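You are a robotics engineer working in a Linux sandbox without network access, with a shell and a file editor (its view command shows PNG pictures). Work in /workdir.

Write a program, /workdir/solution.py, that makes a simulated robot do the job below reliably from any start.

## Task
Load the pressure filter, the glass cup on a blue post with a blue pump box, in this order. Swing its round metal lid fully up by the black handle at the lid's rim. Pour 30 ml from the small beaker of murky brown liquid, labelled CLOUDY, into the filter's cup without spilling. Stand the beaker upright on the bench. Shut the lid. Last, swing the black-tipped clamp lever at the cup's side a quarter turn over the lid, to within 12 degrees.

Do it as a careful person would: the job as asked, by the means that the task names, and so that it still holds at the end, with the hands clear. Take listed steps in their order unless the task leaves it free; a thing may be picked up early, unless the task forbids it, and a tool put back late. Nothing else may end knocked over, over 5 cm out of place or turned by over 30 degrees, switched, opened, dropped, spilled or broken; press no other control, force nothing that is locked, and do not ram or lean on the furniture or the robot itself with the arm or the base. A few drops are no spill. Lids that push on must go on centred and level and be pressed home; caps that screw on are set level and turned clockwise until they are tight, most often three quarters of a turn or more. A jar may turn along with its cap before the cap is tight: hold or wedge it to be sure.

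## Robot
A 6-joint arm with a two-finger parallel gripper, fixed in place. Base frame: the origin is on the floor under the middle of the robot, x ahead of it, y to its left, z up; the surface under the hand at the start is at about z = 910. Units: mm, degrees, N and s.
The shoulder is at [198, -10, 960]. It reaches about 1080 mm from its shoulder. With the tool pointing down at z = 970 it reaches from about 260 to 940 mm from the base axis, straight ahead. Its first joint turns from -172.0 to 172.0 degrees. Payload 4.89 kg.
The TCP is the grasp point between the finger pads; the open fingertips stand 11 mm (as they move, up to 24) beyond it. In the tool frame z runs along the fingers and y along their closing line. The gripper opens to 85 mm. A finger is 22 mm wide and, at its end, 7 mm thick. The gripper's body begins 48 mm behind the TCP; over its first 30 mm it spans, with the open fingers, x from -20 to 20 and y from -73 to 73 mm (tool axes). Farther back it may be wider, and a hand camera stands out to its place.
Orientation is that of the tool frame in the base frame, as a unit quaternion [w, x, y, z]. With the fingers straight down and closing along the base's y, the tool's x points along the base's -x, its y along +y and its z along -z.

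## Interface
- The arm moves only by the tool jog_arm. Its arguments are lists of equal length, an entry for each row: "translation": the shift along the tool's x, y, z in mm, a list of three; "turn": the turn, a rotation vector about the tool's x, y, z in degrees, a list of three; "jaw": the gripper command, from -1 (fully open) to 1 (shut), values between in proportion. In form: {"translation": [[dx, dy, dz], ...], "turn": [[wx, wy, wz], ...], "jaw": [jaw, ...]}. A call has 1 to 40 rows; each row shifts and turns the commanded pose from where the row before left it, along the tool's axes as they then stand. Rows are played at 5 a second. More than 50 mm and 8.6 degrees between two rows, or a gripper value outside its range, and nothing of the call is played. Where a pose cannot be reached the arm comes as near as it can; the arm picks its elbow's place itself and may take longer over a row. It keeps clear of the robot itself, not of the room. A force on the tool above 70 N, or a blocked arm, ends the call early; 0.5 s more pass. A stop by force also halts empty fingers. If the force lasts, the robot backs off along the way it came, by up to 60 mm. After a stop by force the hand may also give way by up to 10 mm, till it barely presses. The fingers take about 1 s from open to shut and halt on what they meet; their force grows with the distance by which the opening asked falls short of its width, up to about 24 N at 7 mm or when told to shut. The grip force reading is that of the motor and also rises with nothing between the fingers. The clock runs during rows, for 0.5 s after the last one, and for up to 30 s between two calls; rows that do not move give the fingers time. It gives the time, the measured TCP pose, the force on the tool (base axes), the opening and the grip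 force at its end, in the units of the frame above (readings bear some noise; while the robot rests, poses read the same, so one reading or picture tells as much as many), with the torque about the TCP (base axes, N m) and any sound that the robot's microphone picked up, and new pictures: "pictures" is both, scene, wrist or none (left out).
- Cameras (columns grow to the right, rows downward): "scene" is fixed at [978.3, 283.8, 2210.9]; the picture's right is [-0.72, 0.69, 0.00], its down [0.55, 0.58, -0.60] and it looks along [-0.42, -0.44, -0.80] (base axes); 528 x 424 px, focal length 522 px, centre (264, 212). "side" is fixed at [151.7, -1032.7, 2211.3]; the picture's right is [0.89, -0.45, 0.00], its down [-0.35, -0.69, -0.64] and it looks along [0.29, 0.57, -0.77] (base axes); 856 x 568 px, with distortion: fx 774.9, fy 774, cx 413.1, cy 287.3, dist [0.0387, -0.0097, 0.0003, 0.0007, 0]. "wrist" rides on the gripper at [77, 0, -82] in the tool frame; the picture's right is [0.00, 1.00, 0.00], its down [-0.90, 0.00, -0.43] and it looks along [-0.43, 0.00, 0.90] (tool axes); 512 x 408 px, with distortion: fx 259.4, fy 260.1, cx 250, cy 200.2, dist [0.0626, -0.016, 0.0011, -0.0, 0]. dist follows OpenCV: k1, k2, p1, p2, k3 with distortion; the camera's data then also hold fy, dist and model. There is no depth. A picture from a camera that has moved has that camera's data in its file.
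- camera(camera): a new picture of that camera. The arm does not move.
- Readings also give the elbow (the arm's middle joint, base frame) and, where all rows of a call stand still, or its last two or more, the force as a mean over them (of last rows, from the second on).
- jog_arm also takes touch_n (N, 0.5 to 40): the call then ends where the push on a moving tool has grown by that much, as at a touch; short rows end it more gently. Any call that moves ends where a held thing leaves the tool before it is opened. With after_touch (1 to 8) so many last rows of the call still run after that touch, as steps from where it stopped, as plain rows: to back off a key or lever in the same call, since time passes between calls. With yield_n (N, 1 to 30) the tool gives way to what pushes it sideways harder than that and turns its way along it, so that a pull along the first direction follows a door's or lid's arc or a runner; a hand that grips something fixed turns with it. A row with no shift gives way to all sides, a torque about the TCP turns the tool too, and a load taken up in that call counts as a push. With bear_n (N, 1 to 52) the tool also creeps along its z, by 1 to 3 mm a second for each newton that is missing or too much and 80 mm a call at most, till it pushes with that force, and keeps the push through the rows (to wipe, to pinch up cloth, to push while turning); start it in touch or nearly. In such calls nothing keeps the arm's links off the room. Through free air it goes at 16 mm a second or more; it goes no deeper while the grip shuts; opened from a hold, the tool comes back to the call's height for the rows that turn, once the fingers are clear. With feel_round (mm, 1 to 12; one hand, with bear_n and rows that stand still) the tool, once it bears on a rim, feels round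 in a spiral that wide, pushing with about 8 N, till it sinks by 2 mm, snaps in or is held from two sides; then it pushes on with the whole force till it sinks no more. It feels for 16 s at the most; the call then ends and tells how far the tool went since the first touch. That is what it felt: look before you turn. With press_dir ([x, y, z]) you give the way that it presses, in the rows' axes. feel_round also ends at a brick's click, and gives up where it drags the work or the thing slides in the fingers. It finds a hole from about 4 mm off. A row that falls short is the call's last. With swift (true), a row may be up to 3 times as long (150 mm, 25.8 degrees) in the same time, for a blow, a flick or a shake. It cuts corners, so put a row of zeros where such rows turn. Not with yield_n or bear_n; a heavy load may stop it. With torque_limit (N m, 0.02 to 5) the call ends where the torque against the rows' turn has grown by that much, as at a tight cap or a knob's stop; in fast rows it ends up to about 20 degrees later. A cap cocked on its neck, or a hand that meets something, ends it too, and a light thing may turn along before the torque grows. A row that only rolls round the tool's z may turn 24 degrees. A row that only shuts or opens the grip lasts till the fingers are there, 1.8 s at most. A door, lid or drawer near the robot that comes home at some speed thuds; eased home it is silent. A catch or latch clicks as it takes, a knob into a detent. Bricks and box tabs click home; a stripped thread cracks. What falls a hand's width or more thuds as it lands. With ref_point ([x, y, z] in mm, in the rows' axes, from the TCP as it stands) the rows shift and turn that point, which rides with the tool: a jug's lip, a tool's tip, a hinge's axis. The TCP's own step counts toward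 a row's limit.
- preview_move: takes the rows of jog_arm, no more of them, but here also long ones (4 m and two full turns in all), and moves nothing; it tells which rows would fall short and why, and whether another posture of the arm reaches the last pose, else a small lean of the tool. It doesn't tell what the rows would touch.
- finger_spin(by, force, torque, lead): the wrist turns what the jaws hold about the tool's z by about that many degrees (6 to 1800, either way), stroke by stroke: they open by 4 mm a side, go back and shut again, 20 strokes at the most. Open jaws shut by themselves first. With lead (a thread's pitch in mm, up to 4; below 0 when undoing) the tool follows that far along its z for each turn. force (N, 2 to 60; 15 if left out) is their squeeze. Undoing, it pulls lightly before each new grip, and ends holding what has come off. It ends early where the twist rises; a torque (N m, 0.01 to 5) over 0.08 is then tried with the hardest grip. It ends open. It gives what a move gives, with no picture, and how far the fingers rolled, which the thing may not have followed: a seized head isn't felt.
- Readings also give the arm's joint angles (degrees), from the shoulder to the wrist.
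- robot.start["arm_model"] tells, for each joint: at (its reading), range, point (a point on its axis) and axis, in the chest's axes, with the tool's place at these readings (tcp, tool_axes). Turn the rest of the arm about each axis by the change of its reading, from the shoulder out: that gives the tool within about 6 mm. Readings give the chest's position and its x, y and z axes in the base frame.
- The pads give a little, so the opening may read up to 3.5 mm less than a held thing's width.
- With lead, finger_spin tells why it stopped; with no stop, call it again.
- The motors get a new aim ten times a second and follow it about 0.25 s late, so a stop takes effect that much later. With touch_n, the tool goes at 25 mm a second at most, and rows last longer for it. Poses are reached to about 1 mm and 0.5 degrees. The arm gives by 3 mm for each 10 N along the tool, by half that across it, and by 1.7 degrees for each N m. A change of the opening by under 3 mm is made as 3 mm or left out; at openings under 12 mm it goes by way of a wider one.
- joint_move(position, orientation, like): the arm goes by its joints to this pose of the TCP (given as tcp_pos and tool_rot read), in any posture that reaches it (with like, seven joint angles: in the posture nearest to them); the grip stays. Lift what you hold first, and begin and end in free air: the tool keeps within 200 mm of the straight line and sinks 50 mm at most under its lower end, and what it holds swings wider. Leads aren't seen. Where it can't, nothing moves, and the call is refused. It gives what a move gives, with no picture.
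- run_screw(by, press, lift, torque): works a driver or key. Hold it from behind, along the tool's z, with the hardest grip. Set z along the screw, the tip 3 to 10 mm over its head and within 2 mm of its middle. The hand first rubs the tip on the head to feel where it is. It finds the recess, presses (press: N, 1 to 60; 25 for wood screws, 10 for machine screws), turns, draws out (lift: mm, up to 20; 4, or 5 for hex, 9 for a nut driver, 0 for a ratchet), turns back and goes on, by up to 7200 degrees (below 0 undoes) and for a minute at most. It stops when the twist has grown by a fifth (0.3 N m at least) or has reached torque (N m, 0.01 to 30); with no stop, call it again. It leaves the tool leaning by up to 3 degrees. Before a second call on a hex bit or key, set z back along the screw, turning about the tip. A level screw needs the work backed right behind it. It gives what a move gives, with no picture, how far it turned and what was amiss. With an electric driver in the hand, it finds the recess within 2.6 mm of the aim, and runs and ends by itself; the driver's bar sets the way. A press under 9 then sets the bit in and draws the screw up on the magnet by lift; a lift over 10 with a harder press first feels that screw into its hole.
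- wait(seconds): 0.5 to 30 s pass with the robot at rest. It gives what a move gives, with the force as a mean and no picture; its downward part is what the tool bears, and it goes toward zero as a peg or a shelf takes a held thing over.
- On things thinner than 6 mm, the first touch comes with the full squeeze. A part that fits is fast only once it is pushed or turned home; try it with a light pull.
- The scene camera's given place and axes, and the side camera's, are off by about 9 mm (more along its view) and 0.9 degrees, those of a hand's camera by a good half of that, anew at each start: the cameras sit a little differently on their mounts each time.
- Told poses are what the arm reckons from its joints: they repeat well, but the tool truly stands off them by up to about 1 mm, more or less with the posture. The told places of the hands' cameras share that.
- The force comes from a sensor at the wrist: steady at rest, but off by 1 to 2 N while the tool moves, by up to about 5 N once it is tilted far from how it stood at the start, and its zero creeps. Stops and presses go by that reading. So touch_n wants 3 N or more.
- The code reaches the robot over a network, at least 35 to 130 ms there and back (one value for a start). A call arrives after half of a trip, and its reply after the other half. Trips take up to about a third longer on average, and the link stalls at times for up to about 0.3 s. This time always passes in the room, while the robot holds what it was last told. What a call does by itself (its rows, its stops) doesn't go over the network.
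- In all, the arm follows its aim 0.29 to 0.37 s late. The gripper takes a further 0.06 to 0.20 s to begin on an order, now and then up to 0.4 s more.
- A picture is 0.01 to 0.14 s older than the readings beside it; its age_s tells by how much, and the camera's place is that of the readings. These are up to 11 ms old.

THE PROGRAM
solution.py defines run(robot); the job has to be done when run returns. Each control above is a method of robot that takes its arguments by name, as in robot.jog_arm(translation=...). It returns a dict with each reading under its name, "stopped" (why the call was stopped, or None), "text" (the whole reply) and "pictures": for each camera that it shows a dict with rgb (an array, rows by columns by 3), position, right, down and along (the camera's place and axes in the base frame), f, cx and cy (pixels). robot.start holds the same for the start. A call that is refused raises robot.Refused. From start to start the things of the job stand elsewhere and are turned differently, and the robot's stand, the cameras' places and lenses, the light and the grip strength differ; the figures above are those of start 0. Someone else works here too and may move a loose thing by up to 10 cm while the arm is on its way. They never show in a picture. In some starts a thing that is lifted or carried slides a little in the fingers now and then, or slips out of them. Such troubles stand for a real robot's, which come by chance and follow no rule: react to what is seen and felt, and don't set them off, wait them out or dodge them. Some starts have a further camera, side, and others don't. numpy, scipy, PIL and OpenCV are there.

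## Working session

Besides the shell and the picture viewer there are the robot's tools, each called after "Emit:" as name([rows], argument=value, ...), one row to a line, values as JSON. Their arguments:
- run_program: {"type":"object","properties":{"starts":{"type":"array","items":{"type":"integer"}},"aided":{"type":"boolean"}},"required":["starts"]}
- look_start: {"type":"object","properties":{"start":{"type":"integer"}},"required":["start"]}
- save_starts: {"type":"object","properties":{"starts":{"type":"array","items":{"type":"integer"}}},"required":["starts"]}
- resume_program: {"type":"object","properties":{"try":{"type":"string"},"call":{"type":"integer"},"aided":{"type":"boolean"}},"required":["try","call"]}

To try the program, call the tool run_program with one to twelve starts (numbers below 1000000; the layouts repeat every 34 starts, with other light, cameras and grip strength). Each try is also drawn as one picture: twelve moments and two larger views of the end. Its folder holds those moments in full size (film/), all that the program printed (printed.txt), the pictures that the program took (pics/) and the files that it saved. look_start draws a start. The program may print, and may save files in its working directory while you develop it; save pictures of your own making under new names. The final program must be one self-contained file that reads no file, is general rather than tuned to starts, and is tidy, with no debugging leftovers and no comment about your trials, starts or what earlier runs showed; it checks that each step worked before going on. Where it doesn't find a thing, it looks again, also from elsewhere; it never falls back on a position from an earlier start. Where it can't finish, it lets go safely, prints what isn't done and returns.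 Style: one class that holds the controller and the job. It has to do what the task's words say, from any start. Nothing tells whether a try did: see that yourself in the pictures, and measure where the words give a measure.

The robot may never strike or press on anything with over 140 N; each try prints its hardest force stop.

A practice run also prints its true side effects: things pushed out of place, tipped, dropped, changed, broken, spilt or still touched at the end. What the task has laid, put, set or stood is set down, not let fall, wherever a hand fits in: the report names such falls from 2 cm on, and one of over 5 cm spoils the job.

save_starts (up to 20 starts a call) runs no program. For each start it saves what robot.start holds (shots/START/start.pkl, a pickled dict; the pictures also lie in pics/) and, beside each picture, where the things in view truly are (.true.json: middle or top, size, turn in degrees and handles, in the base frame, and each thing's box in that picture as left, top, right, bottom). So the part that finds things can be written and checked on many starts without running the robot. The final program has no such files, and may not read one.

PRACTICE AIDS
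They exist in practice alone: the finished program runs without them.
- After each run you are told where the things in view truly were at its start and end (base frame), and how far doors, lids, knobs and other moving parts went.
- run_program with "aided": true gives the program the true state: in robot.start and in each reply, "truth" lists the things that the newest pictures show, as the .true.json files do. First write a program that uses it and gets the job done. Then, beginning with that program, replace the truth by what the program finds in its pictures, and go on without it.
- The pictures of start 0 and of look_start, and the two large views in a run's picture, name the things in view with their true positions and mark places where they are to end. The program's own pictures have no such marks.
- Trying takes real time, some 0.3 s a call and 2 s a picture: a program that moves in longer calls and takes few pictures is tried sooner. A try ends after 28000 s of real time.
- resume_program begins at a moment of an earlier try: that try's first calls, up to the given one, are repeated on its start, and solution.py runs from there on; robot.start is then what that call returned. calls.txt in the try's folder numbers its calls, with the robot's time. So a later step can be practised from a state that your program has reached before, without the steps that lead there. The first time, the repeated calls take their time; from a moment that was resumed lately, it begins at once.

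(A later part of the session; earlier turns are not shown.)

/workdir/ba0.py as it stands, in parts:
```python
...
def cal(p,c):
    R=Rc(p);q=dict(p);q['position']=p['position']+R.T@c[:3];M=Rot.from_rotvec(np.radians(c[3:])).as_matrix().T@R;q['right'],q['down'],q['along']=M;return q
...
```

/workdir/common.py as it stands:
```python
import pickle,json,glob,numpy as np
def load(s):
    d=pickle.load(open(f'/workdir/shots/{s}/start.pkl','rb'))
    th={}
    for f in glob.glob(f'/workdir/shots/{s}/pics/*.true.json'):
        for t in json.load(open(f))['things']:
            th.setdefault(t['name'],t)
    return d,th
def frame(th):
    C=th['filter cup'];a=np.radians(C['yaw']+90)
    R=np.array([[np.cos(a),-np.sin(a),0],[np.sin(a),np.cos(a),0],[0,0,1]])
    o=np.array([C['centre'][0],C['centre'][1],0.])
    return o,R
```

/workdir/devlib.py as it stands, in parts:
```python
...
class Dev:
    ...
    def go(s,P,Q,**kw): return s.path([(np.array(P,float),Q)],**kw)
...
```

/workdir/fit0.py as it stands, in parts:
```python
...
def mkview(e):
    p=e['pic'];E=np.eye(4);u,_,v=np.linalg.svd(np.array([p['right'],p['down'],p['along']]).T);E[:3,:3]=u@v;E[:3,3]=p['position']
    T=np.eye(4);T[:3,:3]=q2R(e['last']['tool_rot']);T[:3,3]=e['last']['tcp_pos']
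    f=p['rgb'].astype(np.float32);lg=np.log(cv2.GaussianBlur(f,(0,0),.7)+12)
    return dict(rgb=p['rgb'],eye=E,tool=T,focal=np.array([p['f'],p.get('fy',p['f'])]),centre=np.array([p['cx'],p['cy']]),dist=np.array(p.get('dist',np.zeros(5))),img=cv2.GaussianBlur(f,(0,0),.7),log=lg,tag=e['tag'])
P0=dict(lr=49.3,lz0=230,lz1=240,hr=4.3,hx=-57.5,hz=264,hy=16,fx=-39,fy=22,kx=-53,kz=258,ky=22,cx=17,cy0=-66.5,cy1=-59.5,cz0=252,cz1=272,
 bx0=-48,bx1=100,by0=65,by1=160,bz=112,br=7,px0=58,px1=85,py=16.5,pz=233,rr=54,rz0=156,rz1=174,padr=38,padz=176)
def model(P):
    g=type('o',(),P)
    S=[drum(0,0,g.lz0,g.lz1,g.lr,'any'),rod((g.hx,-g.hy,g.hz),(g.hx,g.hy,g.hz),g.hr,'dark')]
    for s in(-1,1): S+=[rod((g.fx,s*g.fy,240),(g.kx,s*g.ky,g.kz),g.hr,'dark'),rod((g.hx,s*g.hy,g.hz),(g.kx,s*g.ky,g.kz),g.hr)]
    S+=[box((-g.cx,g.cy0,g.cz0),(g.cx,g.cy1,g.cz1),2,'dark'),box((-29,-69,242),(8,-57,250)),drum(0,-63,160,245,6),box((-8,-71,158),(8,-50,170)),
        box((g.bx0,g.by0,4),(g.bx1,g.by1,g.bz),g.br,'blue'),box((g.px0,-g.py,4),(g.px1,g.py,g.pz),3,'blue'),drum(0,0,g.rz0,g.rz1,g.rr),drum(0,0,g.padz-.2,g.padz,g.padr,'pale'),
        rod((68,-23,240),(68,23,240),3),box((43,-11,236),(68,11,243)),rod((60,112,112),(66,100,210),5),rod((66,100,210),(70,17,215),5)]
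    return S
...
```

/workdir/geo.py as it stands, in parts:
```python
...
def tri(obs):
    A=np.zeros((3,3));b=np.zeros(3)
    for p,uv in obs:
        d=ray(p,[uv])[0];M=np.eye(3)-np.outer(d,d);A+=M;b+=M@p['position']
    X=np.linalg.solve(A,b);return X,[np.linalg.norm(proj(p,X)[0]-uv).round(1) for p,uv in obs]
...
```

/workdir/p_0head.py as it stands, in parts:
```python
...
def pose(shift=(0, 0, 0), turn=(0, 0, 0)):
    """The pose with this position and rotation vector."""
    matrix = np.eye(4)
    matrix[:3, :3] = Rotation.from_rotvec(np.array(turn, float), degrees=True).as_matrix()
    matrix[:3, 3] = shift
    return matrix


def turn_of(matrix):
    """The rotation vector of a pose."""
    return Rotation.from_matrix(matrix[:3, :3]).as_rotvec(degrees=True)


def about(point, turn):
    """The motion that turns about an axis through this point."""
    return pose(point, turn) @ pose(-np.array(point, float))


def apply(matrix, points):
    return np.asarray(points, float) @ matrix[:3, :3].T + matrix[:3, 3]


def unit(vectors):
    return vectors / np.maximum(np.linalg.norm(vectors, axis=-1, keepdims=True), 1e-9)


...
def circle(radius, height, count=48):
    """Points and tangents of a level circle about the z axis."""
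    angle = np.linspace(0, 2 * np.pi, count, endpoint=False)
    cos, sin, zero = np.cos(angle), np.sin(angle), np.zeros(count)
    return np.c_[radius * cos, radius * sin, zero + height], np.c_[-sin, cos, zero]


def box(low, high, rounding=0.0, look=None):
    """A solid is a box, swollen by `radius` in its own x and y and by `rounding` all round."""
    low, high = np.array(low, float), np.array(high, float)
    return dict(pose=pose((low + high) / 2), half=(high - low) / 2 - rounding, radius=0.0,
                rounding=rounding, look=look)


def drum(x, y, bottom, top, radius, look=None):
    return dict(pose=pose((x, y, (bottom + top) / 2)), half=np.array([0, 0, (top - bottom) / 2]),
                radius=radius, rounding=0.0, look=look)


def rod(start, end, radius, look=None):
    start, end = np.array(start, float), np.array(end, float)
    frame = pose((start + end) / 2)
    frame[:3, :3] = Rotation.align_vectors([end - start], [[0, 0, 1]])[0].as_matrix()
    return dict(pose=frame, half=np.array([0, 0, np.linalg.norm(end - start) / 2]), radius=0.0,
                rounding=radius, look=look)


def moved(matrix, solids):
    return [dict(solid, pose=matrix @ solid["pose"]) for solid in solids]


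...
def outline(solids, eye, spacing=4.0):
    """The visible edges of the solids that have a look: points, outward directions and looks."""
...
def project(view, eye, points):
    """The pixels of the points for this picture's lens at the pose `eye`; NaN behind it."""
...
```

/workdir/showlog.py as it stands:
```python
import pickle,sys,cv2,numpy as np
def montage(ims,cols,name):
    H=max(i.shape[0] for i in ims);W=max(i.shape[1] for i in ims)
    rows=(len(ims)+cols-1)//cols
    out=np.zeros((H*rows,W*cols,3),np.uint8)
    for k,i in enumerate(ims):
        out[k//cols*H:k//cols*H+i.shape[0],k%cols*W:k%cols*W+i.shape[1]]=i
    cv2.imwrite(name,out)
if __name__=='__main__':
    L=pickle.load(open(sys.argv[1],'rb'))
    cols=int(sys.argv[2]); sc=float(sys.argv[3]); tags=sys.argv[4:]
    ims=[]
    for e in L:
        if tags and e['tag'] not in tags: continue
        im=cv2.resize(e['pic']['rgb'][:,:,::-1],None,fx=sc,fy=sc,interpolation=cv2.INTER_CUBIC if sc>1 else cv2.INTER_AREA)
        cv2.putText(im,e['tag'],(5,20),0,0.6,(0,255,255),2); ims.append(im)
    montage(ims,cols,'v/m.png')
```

View /workdir/v/m.png

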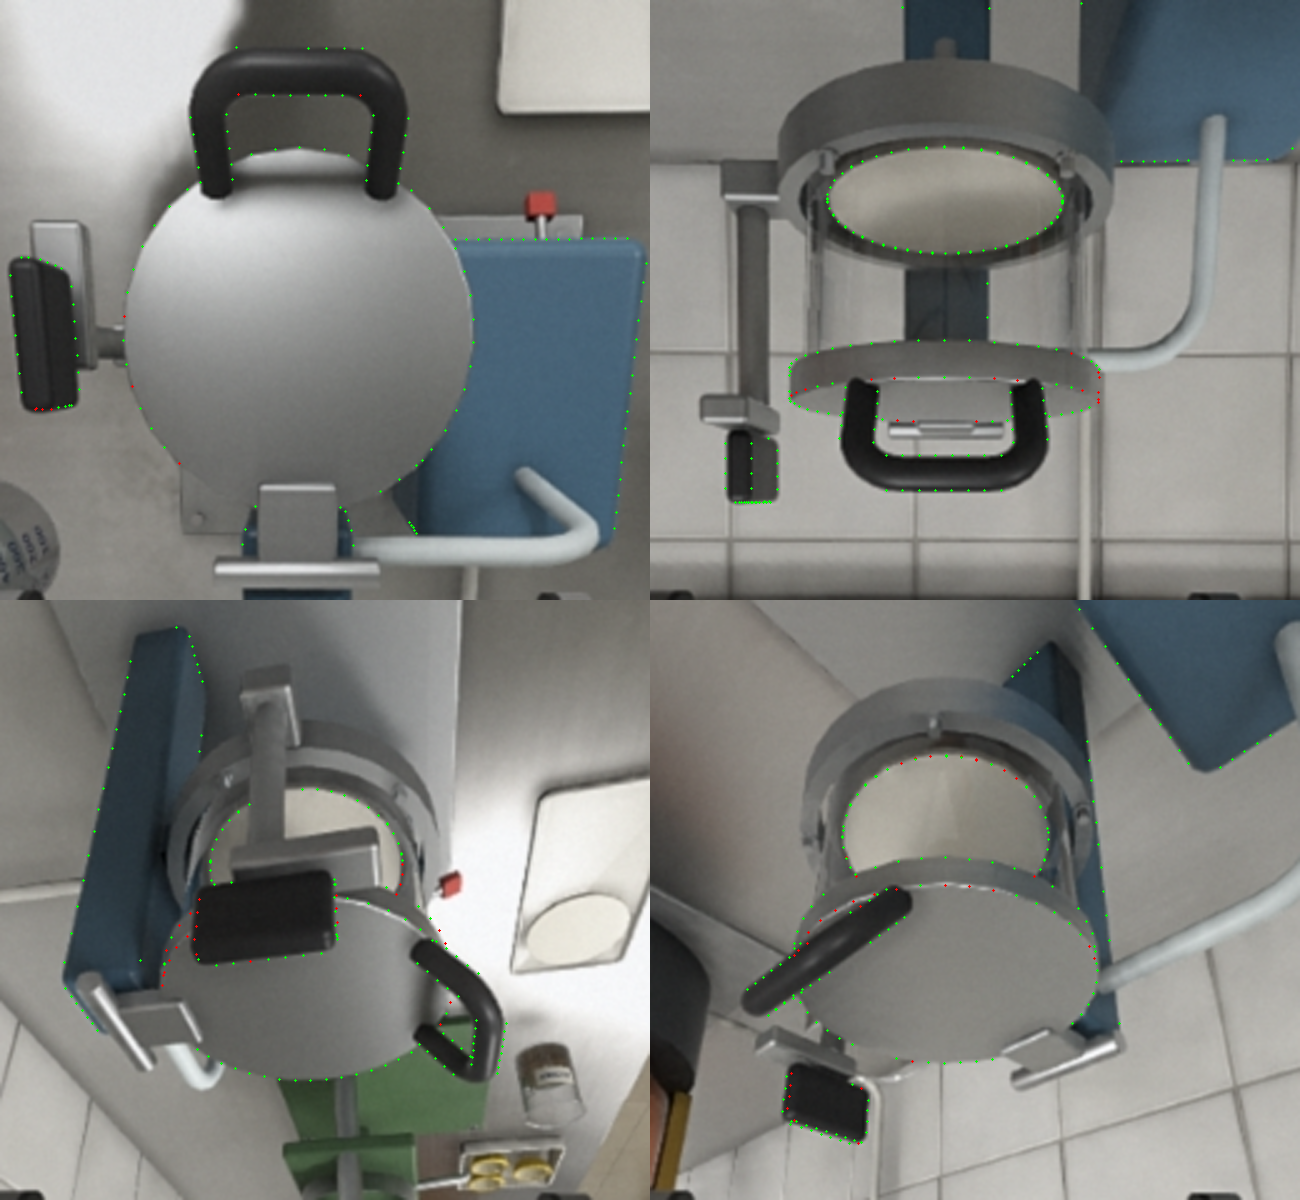

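```bash
cd /workdir; cat > envfit.py <<'E'
from fit0 import *
from common import load,frame
import warnings;warnings.simplefilter('ignore')
def draw(v,eye,S,sc=1.,col=(0,0,255),vis=True):
    im=cv2.resize(v['rgb'][:,:,::-1],None,fx=sc,fy=sc,interpolation=cv2.INTER_CUBIC)
    S=[dict(s,look='any') for s in S]
    for s in S:
      pts,_,_=outline([s],eye[:3,3],2)
      for a in project(v,eye,pts):
        if np.isfinite(a).all(): cv2.circle(im,tuple(((a+.5)*sc).clip(-99,9999).astype(int).tolist()),1,col,-1)
    return im
PRESS=[box((-129,350,0),(101,570,12)),drum(21,372,0,360,11),drum(21,548,0,360,11),box((-25,350,85),(67,570,100)),drum(21,460,100,135,66),rod((-45,460,105),(-110,460,95),5),
 drum(21,460,205,220,52),box((-5,350,350),(47,570,385)),drum(21,460,445,457,100),drum(-59,460,455,535,13)]
ROOM=[box((-280,-600,-40),(316,900,0)),box((270,-600,250),(316,900,330)),box((247,-300,440),(316,-200,590)),box((-20,100,600),(316,900,900)),
 drum(-20,-470,0,260,112),box((-224,112,0),(-134,288,10)),drum(125,-210,0,130,45),drum(-175,-195,0,72,27)]
if __name__=='__main__':
  c=np.array([.36,6.88,-.89,.13,.26,-.2]);F=pose((620,230,910))
  L={e['tag']:mkview(e) for e in pickle.load(open('runs/003_start1/log.pkl','rb'))}
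  ims=[]
  for t in('bfar','b55','r80'):
    v=L[t];ims.append(draw(v,np.linalg.inv(F)@v['eye']@pose(c[:3],c[3:]),PRESS+ROOM))
  montage(ims,3,'v/m1.png');ims=[]
  for s,cam in((6,'side'),(1,'side'),(2,'side'),(5,'scene')):
    d,th=load(s);o,R=frame(th);F=np.eye(4);F[:3,:3]=R;F[:3,3]=o+[0,0,910]
    v=mkview(dict(pic=d['pictures'][cam],last=d,tag=''));ims.append(draw(v,np.linalg.inv(F)@v['eye'],PRESS+ROOM+model(P0)[:2],.9 if cam=='side' else 1.2))
  montage(ims,2,'v/m2.png')
  a,b=cv2.imread('v/m1.png'),cv2.imread('v/m2.png');cv2.imwrite('v/m.png',np.vstack([a,b[:,:1536]]))
E
python3 envfit.py
```

```text
(no output)
```

View /workdir/v/m.png

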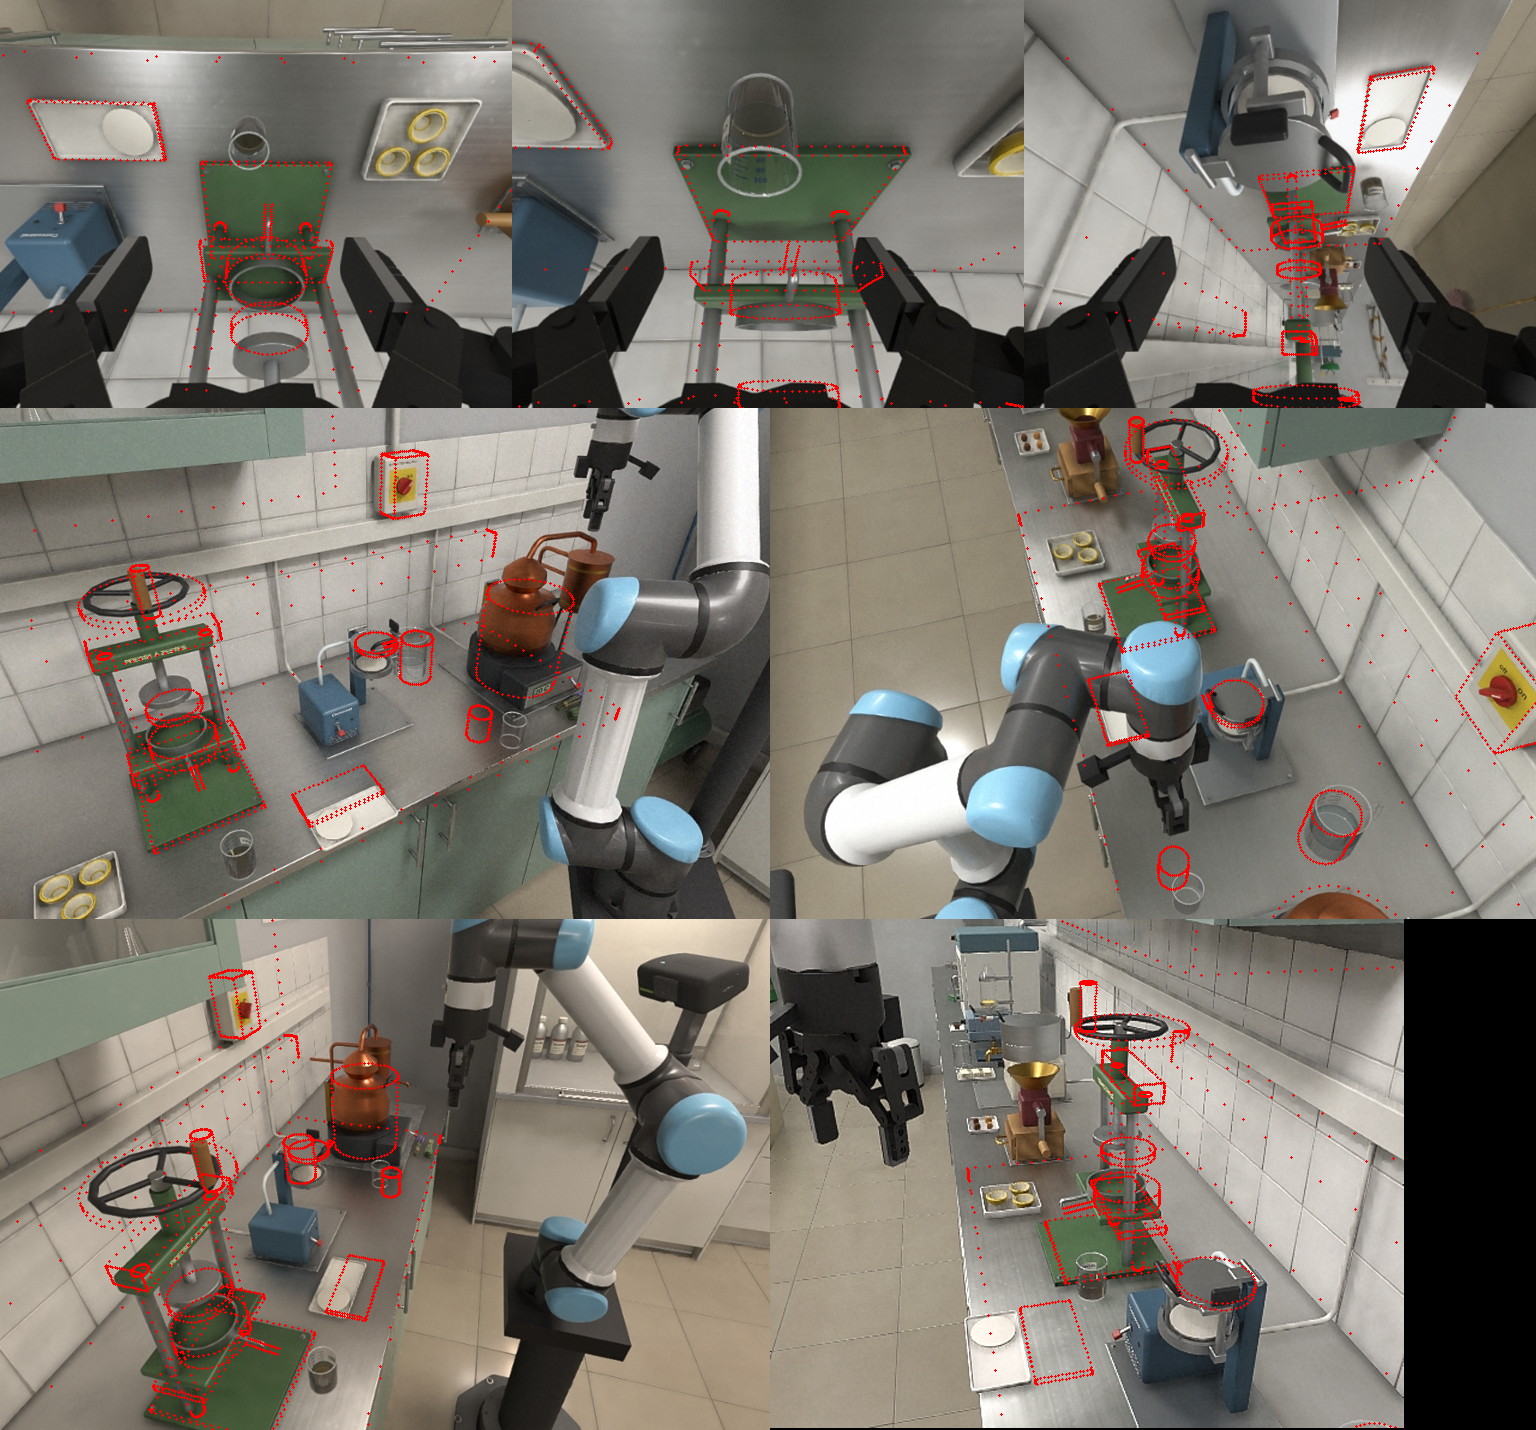

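```bash
cd /workdir; cat > t1.py <<'E'
from geo import *
from common import load,frame
def TF(obs):
    o2=[]
    for s,cam,uv in obs:
        d,th=load(s);o,R=frame(th);p=dict(d['pictures'][cam]);p['position']=R.T@(p['position']-o-[0,0,910])
        for k in('right','down','along'):p[k]=R.T@p[k]
        o2.append((p,uv))
    X,e=tri(o2);return X.round(),[float(x) for x in e]
print('cab corner',TF([(0,'side',(558,121)),(1,'side',(548,68)),(6,'side',(338,51)),(3,'side',(273,87)),(5,'side',(242,79)),(2,'side',(271,80))]))
print('wheel hub',TF([(1,'side',(452,47)),(6,'side',(152,200)),(3,'side',(98,415)),(5,'side',(58,360)),(2,'side',(174,287)),(4,'side',(198,393))]))
print('wheel handle top',TF([(1,'side',(407,14)),(6,'side',(152,184)),(3,'side',(146,395)),(5,'side',(90,336)),(2,'side',(221,250)),(4,'side',(240,390))]))
print('still top',TF([(6,'side',(618,140)),(3,'side',(503,96)),(5,'side',(485,108)),(2,'side',(413,118))]))
print('still head',TF([(6,'side',(580,186)),(3,'side',(476,156)),(5,'side',(453,163)),(2,'side',(401,162)),(4,'side',(563,140))]))
print('mast cam',TF([(2,'side',(770,65)),(0,'scene',(447,25))]))
import ba0
L,c=ba0.L,ba0.c
def T(**k):
    X,e=tri([(ba0.cal(L[t]['pic'],c),uv) for t,uv in k.items()]);return (X-[620,230,910]).round(1),[float(x) for x in e]
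print('spout tip',T(bfar=(268,218),b55=(280,277),b80=(289,283)))
print('cross plate front left top',T(bfar=(200,248),b55=(184,297),b80=(171,340)))
print('platen front',T(bfar=(271,349),r80=(299,282)))
E
python3 t1.py; python3 - <<'E'
import pickle
for s in (0,1,7,23):
    print(pickle.load(open(f'/workdir/shots/{s}/start.pkl','rb'))['arm_model'])
E
```

```text
cab corner (array([ 39., 122., 646.]), [8.9, 7.4, 9.2, 4.9, 5.2, 8.6])
wheel hub (array([ 22., 460., 461.]), [2.5, 8.6, 8.2, 4.3, 5.7, 1.9])
wheel handle top (array([-61., 461., 528.]), [4.7, 3.6, 11.8, 6.7, 7.2, 2.5])
still top (array([ -59., -490.,  437.]), [4.2, 5.3, 11.2, 9.2])
still head (array([ -25., -439.,  324.]), [4.7, 3.4, 3.5, 6.5, 5.6])
mast cam (array([-696., -255.,  624.]), [55.3, 41.4])
spout tip (array([-103.2,  458.3,  121.9]), [0.6, 0.9, 1.9])
cross plate front left top (array([-46.5, 363.1, 129.2]), [3.7, 2.6, 4.4])
platen front (array([-31.7, 455.2, 253.6]), [9.2, 4.0])
{'at': [-94.23, 23.87, 0.0, 17.33, 41.17, 89.98, -94.19], 'range': [[-170.0, 170.0], [-95.0, 112.0], [0.0, 0.0], [2.0, 164.0], [-66.0, 273.0], [-170.0, 170.0], [-175.0, 175.0]], 'point': [[60.0, 0.0, 0.0], [197.6, -10.2, 0.0], [197.6, -10.2, 0.0], [54.3, -172.0, 388.6], [35.3, -429.5, 683.6], [161.9, -438.9, 683.6], [154.6, -538.6, 583.5]], 'axis': [[0.0, 0.0, 1.0], [0.9973, -0.0737, 0.0], [0.0, 0.0, 0.0], [0.9973, -0.0737, 0.0], [-0.9973, 0.0737, 0.0], [0.0737, 0.9973, 0.0005], [0.0004, 0.0005, -1.0]], 'slides': [False, False, False, False, False, False, False], 'tcp': [154.6, -538.5, 441.5], 'tool_axes': [[-1.0, 0.0007, -0.0004], [0.0007, 1.0, 0.0005], [0.0004, 0.0005, -1.0]]}
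{'at': [-28.9, -11.78, 0.0, 58.66, 46.95, 89.97, -28.92], 'range': [[-170.0, 170.0], [-95.0, 112.0], [0.0, 0.0], [2.0, 164.0], [-66.0, 273.0], [-170.0, 170.0], [-175.0, 175.0]], 'point': [[60.0, 0.0, 0.0], [126.7, 120.8, 0.0], [126.7, 120.8, 0.0], [-12.6, 48.0, 416.1], [237.9, -90.2, 684.0], [299.3, 21.0, 684.0], [387.0, -27.4, 584.1]], 'axis': [[0.0, 0.0, 1.0], [0.4832, 0.8755, 0.0], [0.0, 0.0, 0.0], [0.4832, 0.8755, 0.0], [-0.4832, -0.8755, 0.0], [-0.8755, 0.4832, -0.0012], [0.0013, -0.0001, -1.0]], 'slides': [False, False, False, False, False, False, False], 'tcp': [387.2, -27.4, 442.1], 'tool_axes': [[-1.0, -0.0003, -0.0013], [-0.0003, 1.0, -0.0001], [0.0013, -0.0001, -1.0]]}
{'at': [-94.25, 1.56, 0.0, 34.25, 35.89, 90.01, -94.26], 'range': [[-170.0, 170.0], [-95.0, 112.0], [0.0, 0.0], [2.0, 164.0], [-66.0, 273.0], [-170.0, 170.0], [-175.0, 175.0]], 'point': [[60.0, 0.0, 0.0], [197.6, -10.2, 0.0], [197.6, -10.2, 0.0], [66.1, -12.1, 424.8], [49.1, -240.8, 742.8], [175.8, -250.2, 742.8], [168.4, -350.0, 642.9]], 'axis': [[0.0, 0.0, 1.0], [0.9973, -0.074, 0.0], [0.0, 0.0, 0.0], [0.9973, -0.074, 0.0], [-0.9973, 0.074, 0.0], [0.074, 0.9973, -0.0014], [-0.0003, -0.0014, -1.0]], 'slides': [False, False, False, False, False, False, False], 'tcp': [168.3, -350.2, 500.8], 'tool_axes': [[-1.0, -0.0002, 0.0003], [-0.0002, 1.0, -0.0014], [-0.0003, -0.0014, -1.0]]}
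{'at': [56.57, -3.03, 0.0, 46.07, 43.15, 89.97, 56.62], 'range': [[-170.0, 170.0], [-95.0, 112.0], [0.0, 0.0], [2.0, 164.0], [-66.0, 273.0], [-170.0, 170.0], [-175.0, 175.0]], 'point': [[60.0, 0.0, 0.0], [-55.2, 76.0, 0.0], [-55.2, 76.0, 0.0], [41.8, -14.9, 424.4], [189.2, 208.4, 710.9], [83.2, 278.4, 710.9], [138.4, 362.0, 611.1]], 'axis': [[0.0, 0.0, 1.0], [-0.8345, 0.551, 0.0], [0.0, 0.0, 0.0], [-0.8345, 0.551, 0.0], [0.8345, -0.551, 0.0], [-0.551, -0.8345, -0.0019], [0.0007, 0.0018, -1.0]], 'slides': [False, False, False, False, False, False, False], 'tcp': [138.5, 362.3, 469.0], 'tool_axes': [[-1.0, 0.0009, -0.0007], [0.0009, 1.0, 0.0018], [0.0007, 0.0018, -1.0]]}
```

```bash
cd /workdir
cat > p_1model.py <<'E'


# The shapes of the apparatus.  A look says how an edge shows in a picture.
HINGE, LID_SWING = np.array([68.0, 0, 240]), 100.0
BAR = np.array([-57.7, 0, 264.3])
KNOB = np.array([0, -63.1, 262.0])
CUP_RIM = 229.0
LID = [drum(0, 0, 230.4, 240, 49.7, "any"), rod(BAR - (0, 16, 0), BAR + (0, 16, 0), 4.3, "dark"),
       box((43, -11, 236), (68, 11, 243))]
for hand_side in (-1, 1):
    LID += [rod((-39.9, 22 * hand_side, 240), (-53.1, 22 * hand_side, 258), 4.3, "dark"),
            rod((-53.1, 22 * hand_side, 258), BAR + (0, 16 * hand_side, 0), 4.3)]
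CLAMP = [box((-17.3, -66.9, 250), (17.3, -59.3, 272.3), 2, "dark"), box((-29, -69, 242), (8, -57, 250))]
STAND = [box((-49.6, 62, 4), (98.4, 159.4, 114), 7, "blue"),
         box((58, -17.8, 4), (85.7, 17.8, 232.2), 3, "blue"),
         drum(0, 0, 176.3, 176.5, 37.9, "pale"), drum(0, 0, 156, 174, 54), drum(0, -63, 160, 245, 6),
         box((-8, -71, 158), (8, -50, 170)), rod((68, -23, 240), (68, 23, 240), 3),
         rod((60, 112, 112), (66, 100, 210), 5), rod((66, 100, 210), (70, 17, 215), 5),
         box((-82, 118, 50), (-50, 133, 70)), box((-80, -79, 0), (121, 170, 4))]
CUP = [drum(0, 0, 174, CUP_RIM, 45)]
PRESS = [box((-129, -110, 0), (101, 110, 12), 2, "green"),
         box((-48, -103, 112), (90, 103, 130), 2, "green"), box((-5, -110, 335), (47, 110, 385)),
         drum(21, -88, 0, 360, 11), drum(21, 88, 0, 360, 11), drum(21, 0, 128, 165, 66),
         rod((-45, 0, 135), (-103, 0, 122), 6), drum(21, 0, 245, 275, 53), drum(21, 0, 270, 450, 20),
         drum(21, 0, 445, 470, 95), drum(-60, 0, 455, 535, 14)]
BENCH = [box((-290, -1100, -900), (330, 2600, 0))]
ROOM = [box((316, -1100, 0), (400, 2600, 1500)), box((265, -1100, 335), (316, 2600, 430)),
        box((235, -310, 440), (316, -190, 600)), box((30, 110, 635), (316, 2600, 1500)),
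        box((-200, -1100, 0), (316, -340, 300)), box((-120, -1100, 0), (316, -400, 450)),
        box((-290, -340, 0), (316, -120, 150)), box((-290, 600, 0), (316, 2600, 45)),
        box((-230, 780, 0), (316, 2600, 420))]
BEAKER_HEIGHT = 72.0


def filter_solids(lid=0.0, clamp=0.0):
    return (STAND + moved(about(HINGE, (0, lid, 0)), LID) + moved(about(KNOB, (0, 0, -clamp)), CLAMP))


def hand_balls(opening):
    """Balls (x, y, z, radius) in the tool's frame that cover the gripper and its camera."""
    half = opening / 2
    tip = np.interp(opening, [0, 30, 50, 70, 85], [24, 23, 20.5, 16, 11])
    elbow = np.interp(opening, [0, 50, 85], [50, 57, 62])
    balls = [(0, 0, -70, 24), (0, 0, -100, 39), (0, 0, -125, 41), (-42, 0, -120, 22),
             (84, 0, -97, 26), (62, 0, -118, 16)]
    for side in (-1, 1):
        balls += [(x, side * (half + 3.5), tip - back, 4.5) for x in (-7, 7) for back in (4, 12, 22, 32)]
        balls += [(0, side * (half + 11), tip - 28, 9), (0, side * (half + 14), tip - 45, 14),
                  (0, side * (half + 14 + elbow) / 2, tip / 2 - 58, 15), (0, side * elbow, -78, 14),
                  (0, side * 30, -72, 22), (0, side * 38, -95, 18)]
    return np.array(balls, float)


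def between(start, end, step=20.0, turn=4.0):
    """Poses along the straight way from one pose to another, without the first."""
    swing = turn_of(np.linalg.inv(start) @ end)
    shift = end[:3, 3] - start[:3, 3]
    count = int(np.ceil(max(np.linalg.norm(shift) / step, np.linalg.norm(swing) / turn, 1e-6)))
    return [pose(shift * part) @ start @ pose(turn=swing * part)
            for part in np.arange(1, count + 1) / count]


def densify(poses, step=20.0, turn=4.0):
    return [poses[0]] + [each for start, end in zip(poses, poses[1:])
                         for each in between(start, end, step, turn)]
E
cat > p_arm.py <<'E'
    def read_arm_model(self):
        """Keep the joints' axes, and balls that cover the links, as they stand at the start."""
        model, start = self.robot.start["arm_model"], self.robot.start
        chest = pose(start["chest position"])
        chest[:3, :3] = np.array(start["chest axes"]).T
        self.used = [i for i, axis in enumerate(model["axis"]) if np.any(axis)]
        self.axes = unit(np.array(model["axis"])[self.used] @ chest[:3, :3].T)
        self.pivots = apply(chest, np.array(model["point"])[self.used])
        self.rest = np.array(model["at"])[self.used]
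        self.limits = np.array(model["range"])[self.used]
        self.rest_tool = chest @ pose(model["tcp"])
        self.rest_tool[:3, :3] = chest[:3, :3] @ Rotation.from_matrix(
            np.array(model["tool_axes"]).T).as_matrix()
        _, shoulder, elbow, wrist1, wrist2, flange = self.pivots
        side, along = self.axes[1], self.rest_tool[:3, 2]
        wrist3, raised = flange - 100 * along, elbow + side * ((shoulder - elbow) @ side)
        link = unit(wrist3 - wrist2)
        spans = [(1, shoulder, raised, 62), (2, elbow, wrist1, 50), (2, wrist1 - 20 * side, wrist2, 48),
                 (3, wrist2 - 22 * link, wrist3, 48), (4, wrist3 - 22 * along, flange - 15 * along, 48)]
        self.link_balls = [(joint, np.linspace(a, b, int(np.linalg.norm(b - a) / 35) + 2), radius)
                           for joint, a, b, radius in spans]

    def link_motions(self, joints):
        """How each link has moved from the start when the joints read so."""
        turns = Rotation.from_rotvec(self.axes * (joints - self.rest)[:, None], degrees=True)
        motions, motion = [], np.eye(4)
        for turn, pivot in zip(turns.as_matrix(), self.pivots):
            step = np.eye(4)
            step[:3, :3], step[:3, 3] = turn, pivot - turn @ pivot
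            motion = motion @ step
            motions.append(motion)
        return np.array(motions)

    def follow(self, poses, joints):
        """The joint angles along a dense path in the base frame, or None where the arm can't go."""
        track = []
        for goal in poses:
            for _ in range(12):
                motions = self.link_motions(joints)
                tool = motions[-1] @ self.rest_tool
                miss = np.r_[goal[:3, 3] - tool[:3, 3],
                             200 * np.radians(turn_of(goal @ tool.T * np.pad(np.ones((3, 3)), (0, 1))
                                                      if False else pose() @ (goal @ np.linalg.inv(tool))))]
                if np.linalg.norm(miss) < 1:
                    break
                axes = np.einsum("nij,nj->ni", motions[:, :3, :3], self.axes)
                pivots = np.einsum("nij,nj->ni", motions[:, :3, :3], self.pivots) + motions[:, :3, 3]
                jacobian = np.c_[np.cross(axes, tool[:3, 3] - pivots), 200 * axes].T
                step = np.linalg.solve(jacobian.T @ jacobian + 25 * np.eye(6), jacobian.T @ miss)
                joints = joints + np.degrees(step).clip(-15, 15)
            else:
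                return None
            if np.any(joints < self.limits[:, 0] + 4) or np.any(joints > self.limits[:, 1] - 4):
                return None
            track.append(joints)
        return track
E
python3 - <<'E'
import re
s=open('/workdir/p_arm.py').read()
a=s.index('                miss = np.r_');b=s.index('                if np.linalg.norm(miss)')
s=s[:a]+"""                miss = np.r_[goal[:3, 3] - tool[:3, 3],
                             200 * np.radians(turn_of(goal @ np.linalg.inv(tool)))]
"""+s[b:]
open('/workdir/p_arm.py','w').write(s)
E
cat > t2.py <<'E'
from envfit import *
exec(open('p_1model.py').read())
exec('class A:\n'+open('p_arm.py').read())
ims=[]
for s,cam,b,sc in((5,'scene',(0,0,200,230),3),(2,'side',(440,0,300,345),2),(1,'side',(220,210,300,345),2)):
    d,th=load(s);a=A();a.robot=type('r',(),{'start':d});a.read_arm_model()
    v=mkview(dict(pic=d['pictures'][cam],last=d,tag=''))
    hb=hand_balls(85);B=[(apply(v['tool'],x[:3]),x[3]) for x in hb]+[(p,r) for j,P,r in a.link_balls for p in P]
    im=cv2.resize(v['rgb'][:,:,::-1],None,fx=sc,fy=sc,interpolation=cv2.INTER_CUBIC);im=(255*(im/255.)**.6).astype(np.uint8)
    for p,r in B:
        u=project(v,v['eye'],p);z=(p-v['eye'][:3,3])@v['eye'][:3,2]
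        cv2.circle(im,tuple(((u+.5)*sc).astype(int).tolist()),int(r*v['focal'][0]/z*sc),(0,0,255),1)
    ims.append(im[b[1]*sc:(b[1]+b[3])*sc,b[0]*sc:(b[0]+b[2])*sc])
montage(ims,3,'v/m.png')
E
python3 t2.py
```

```text
(no output)
```

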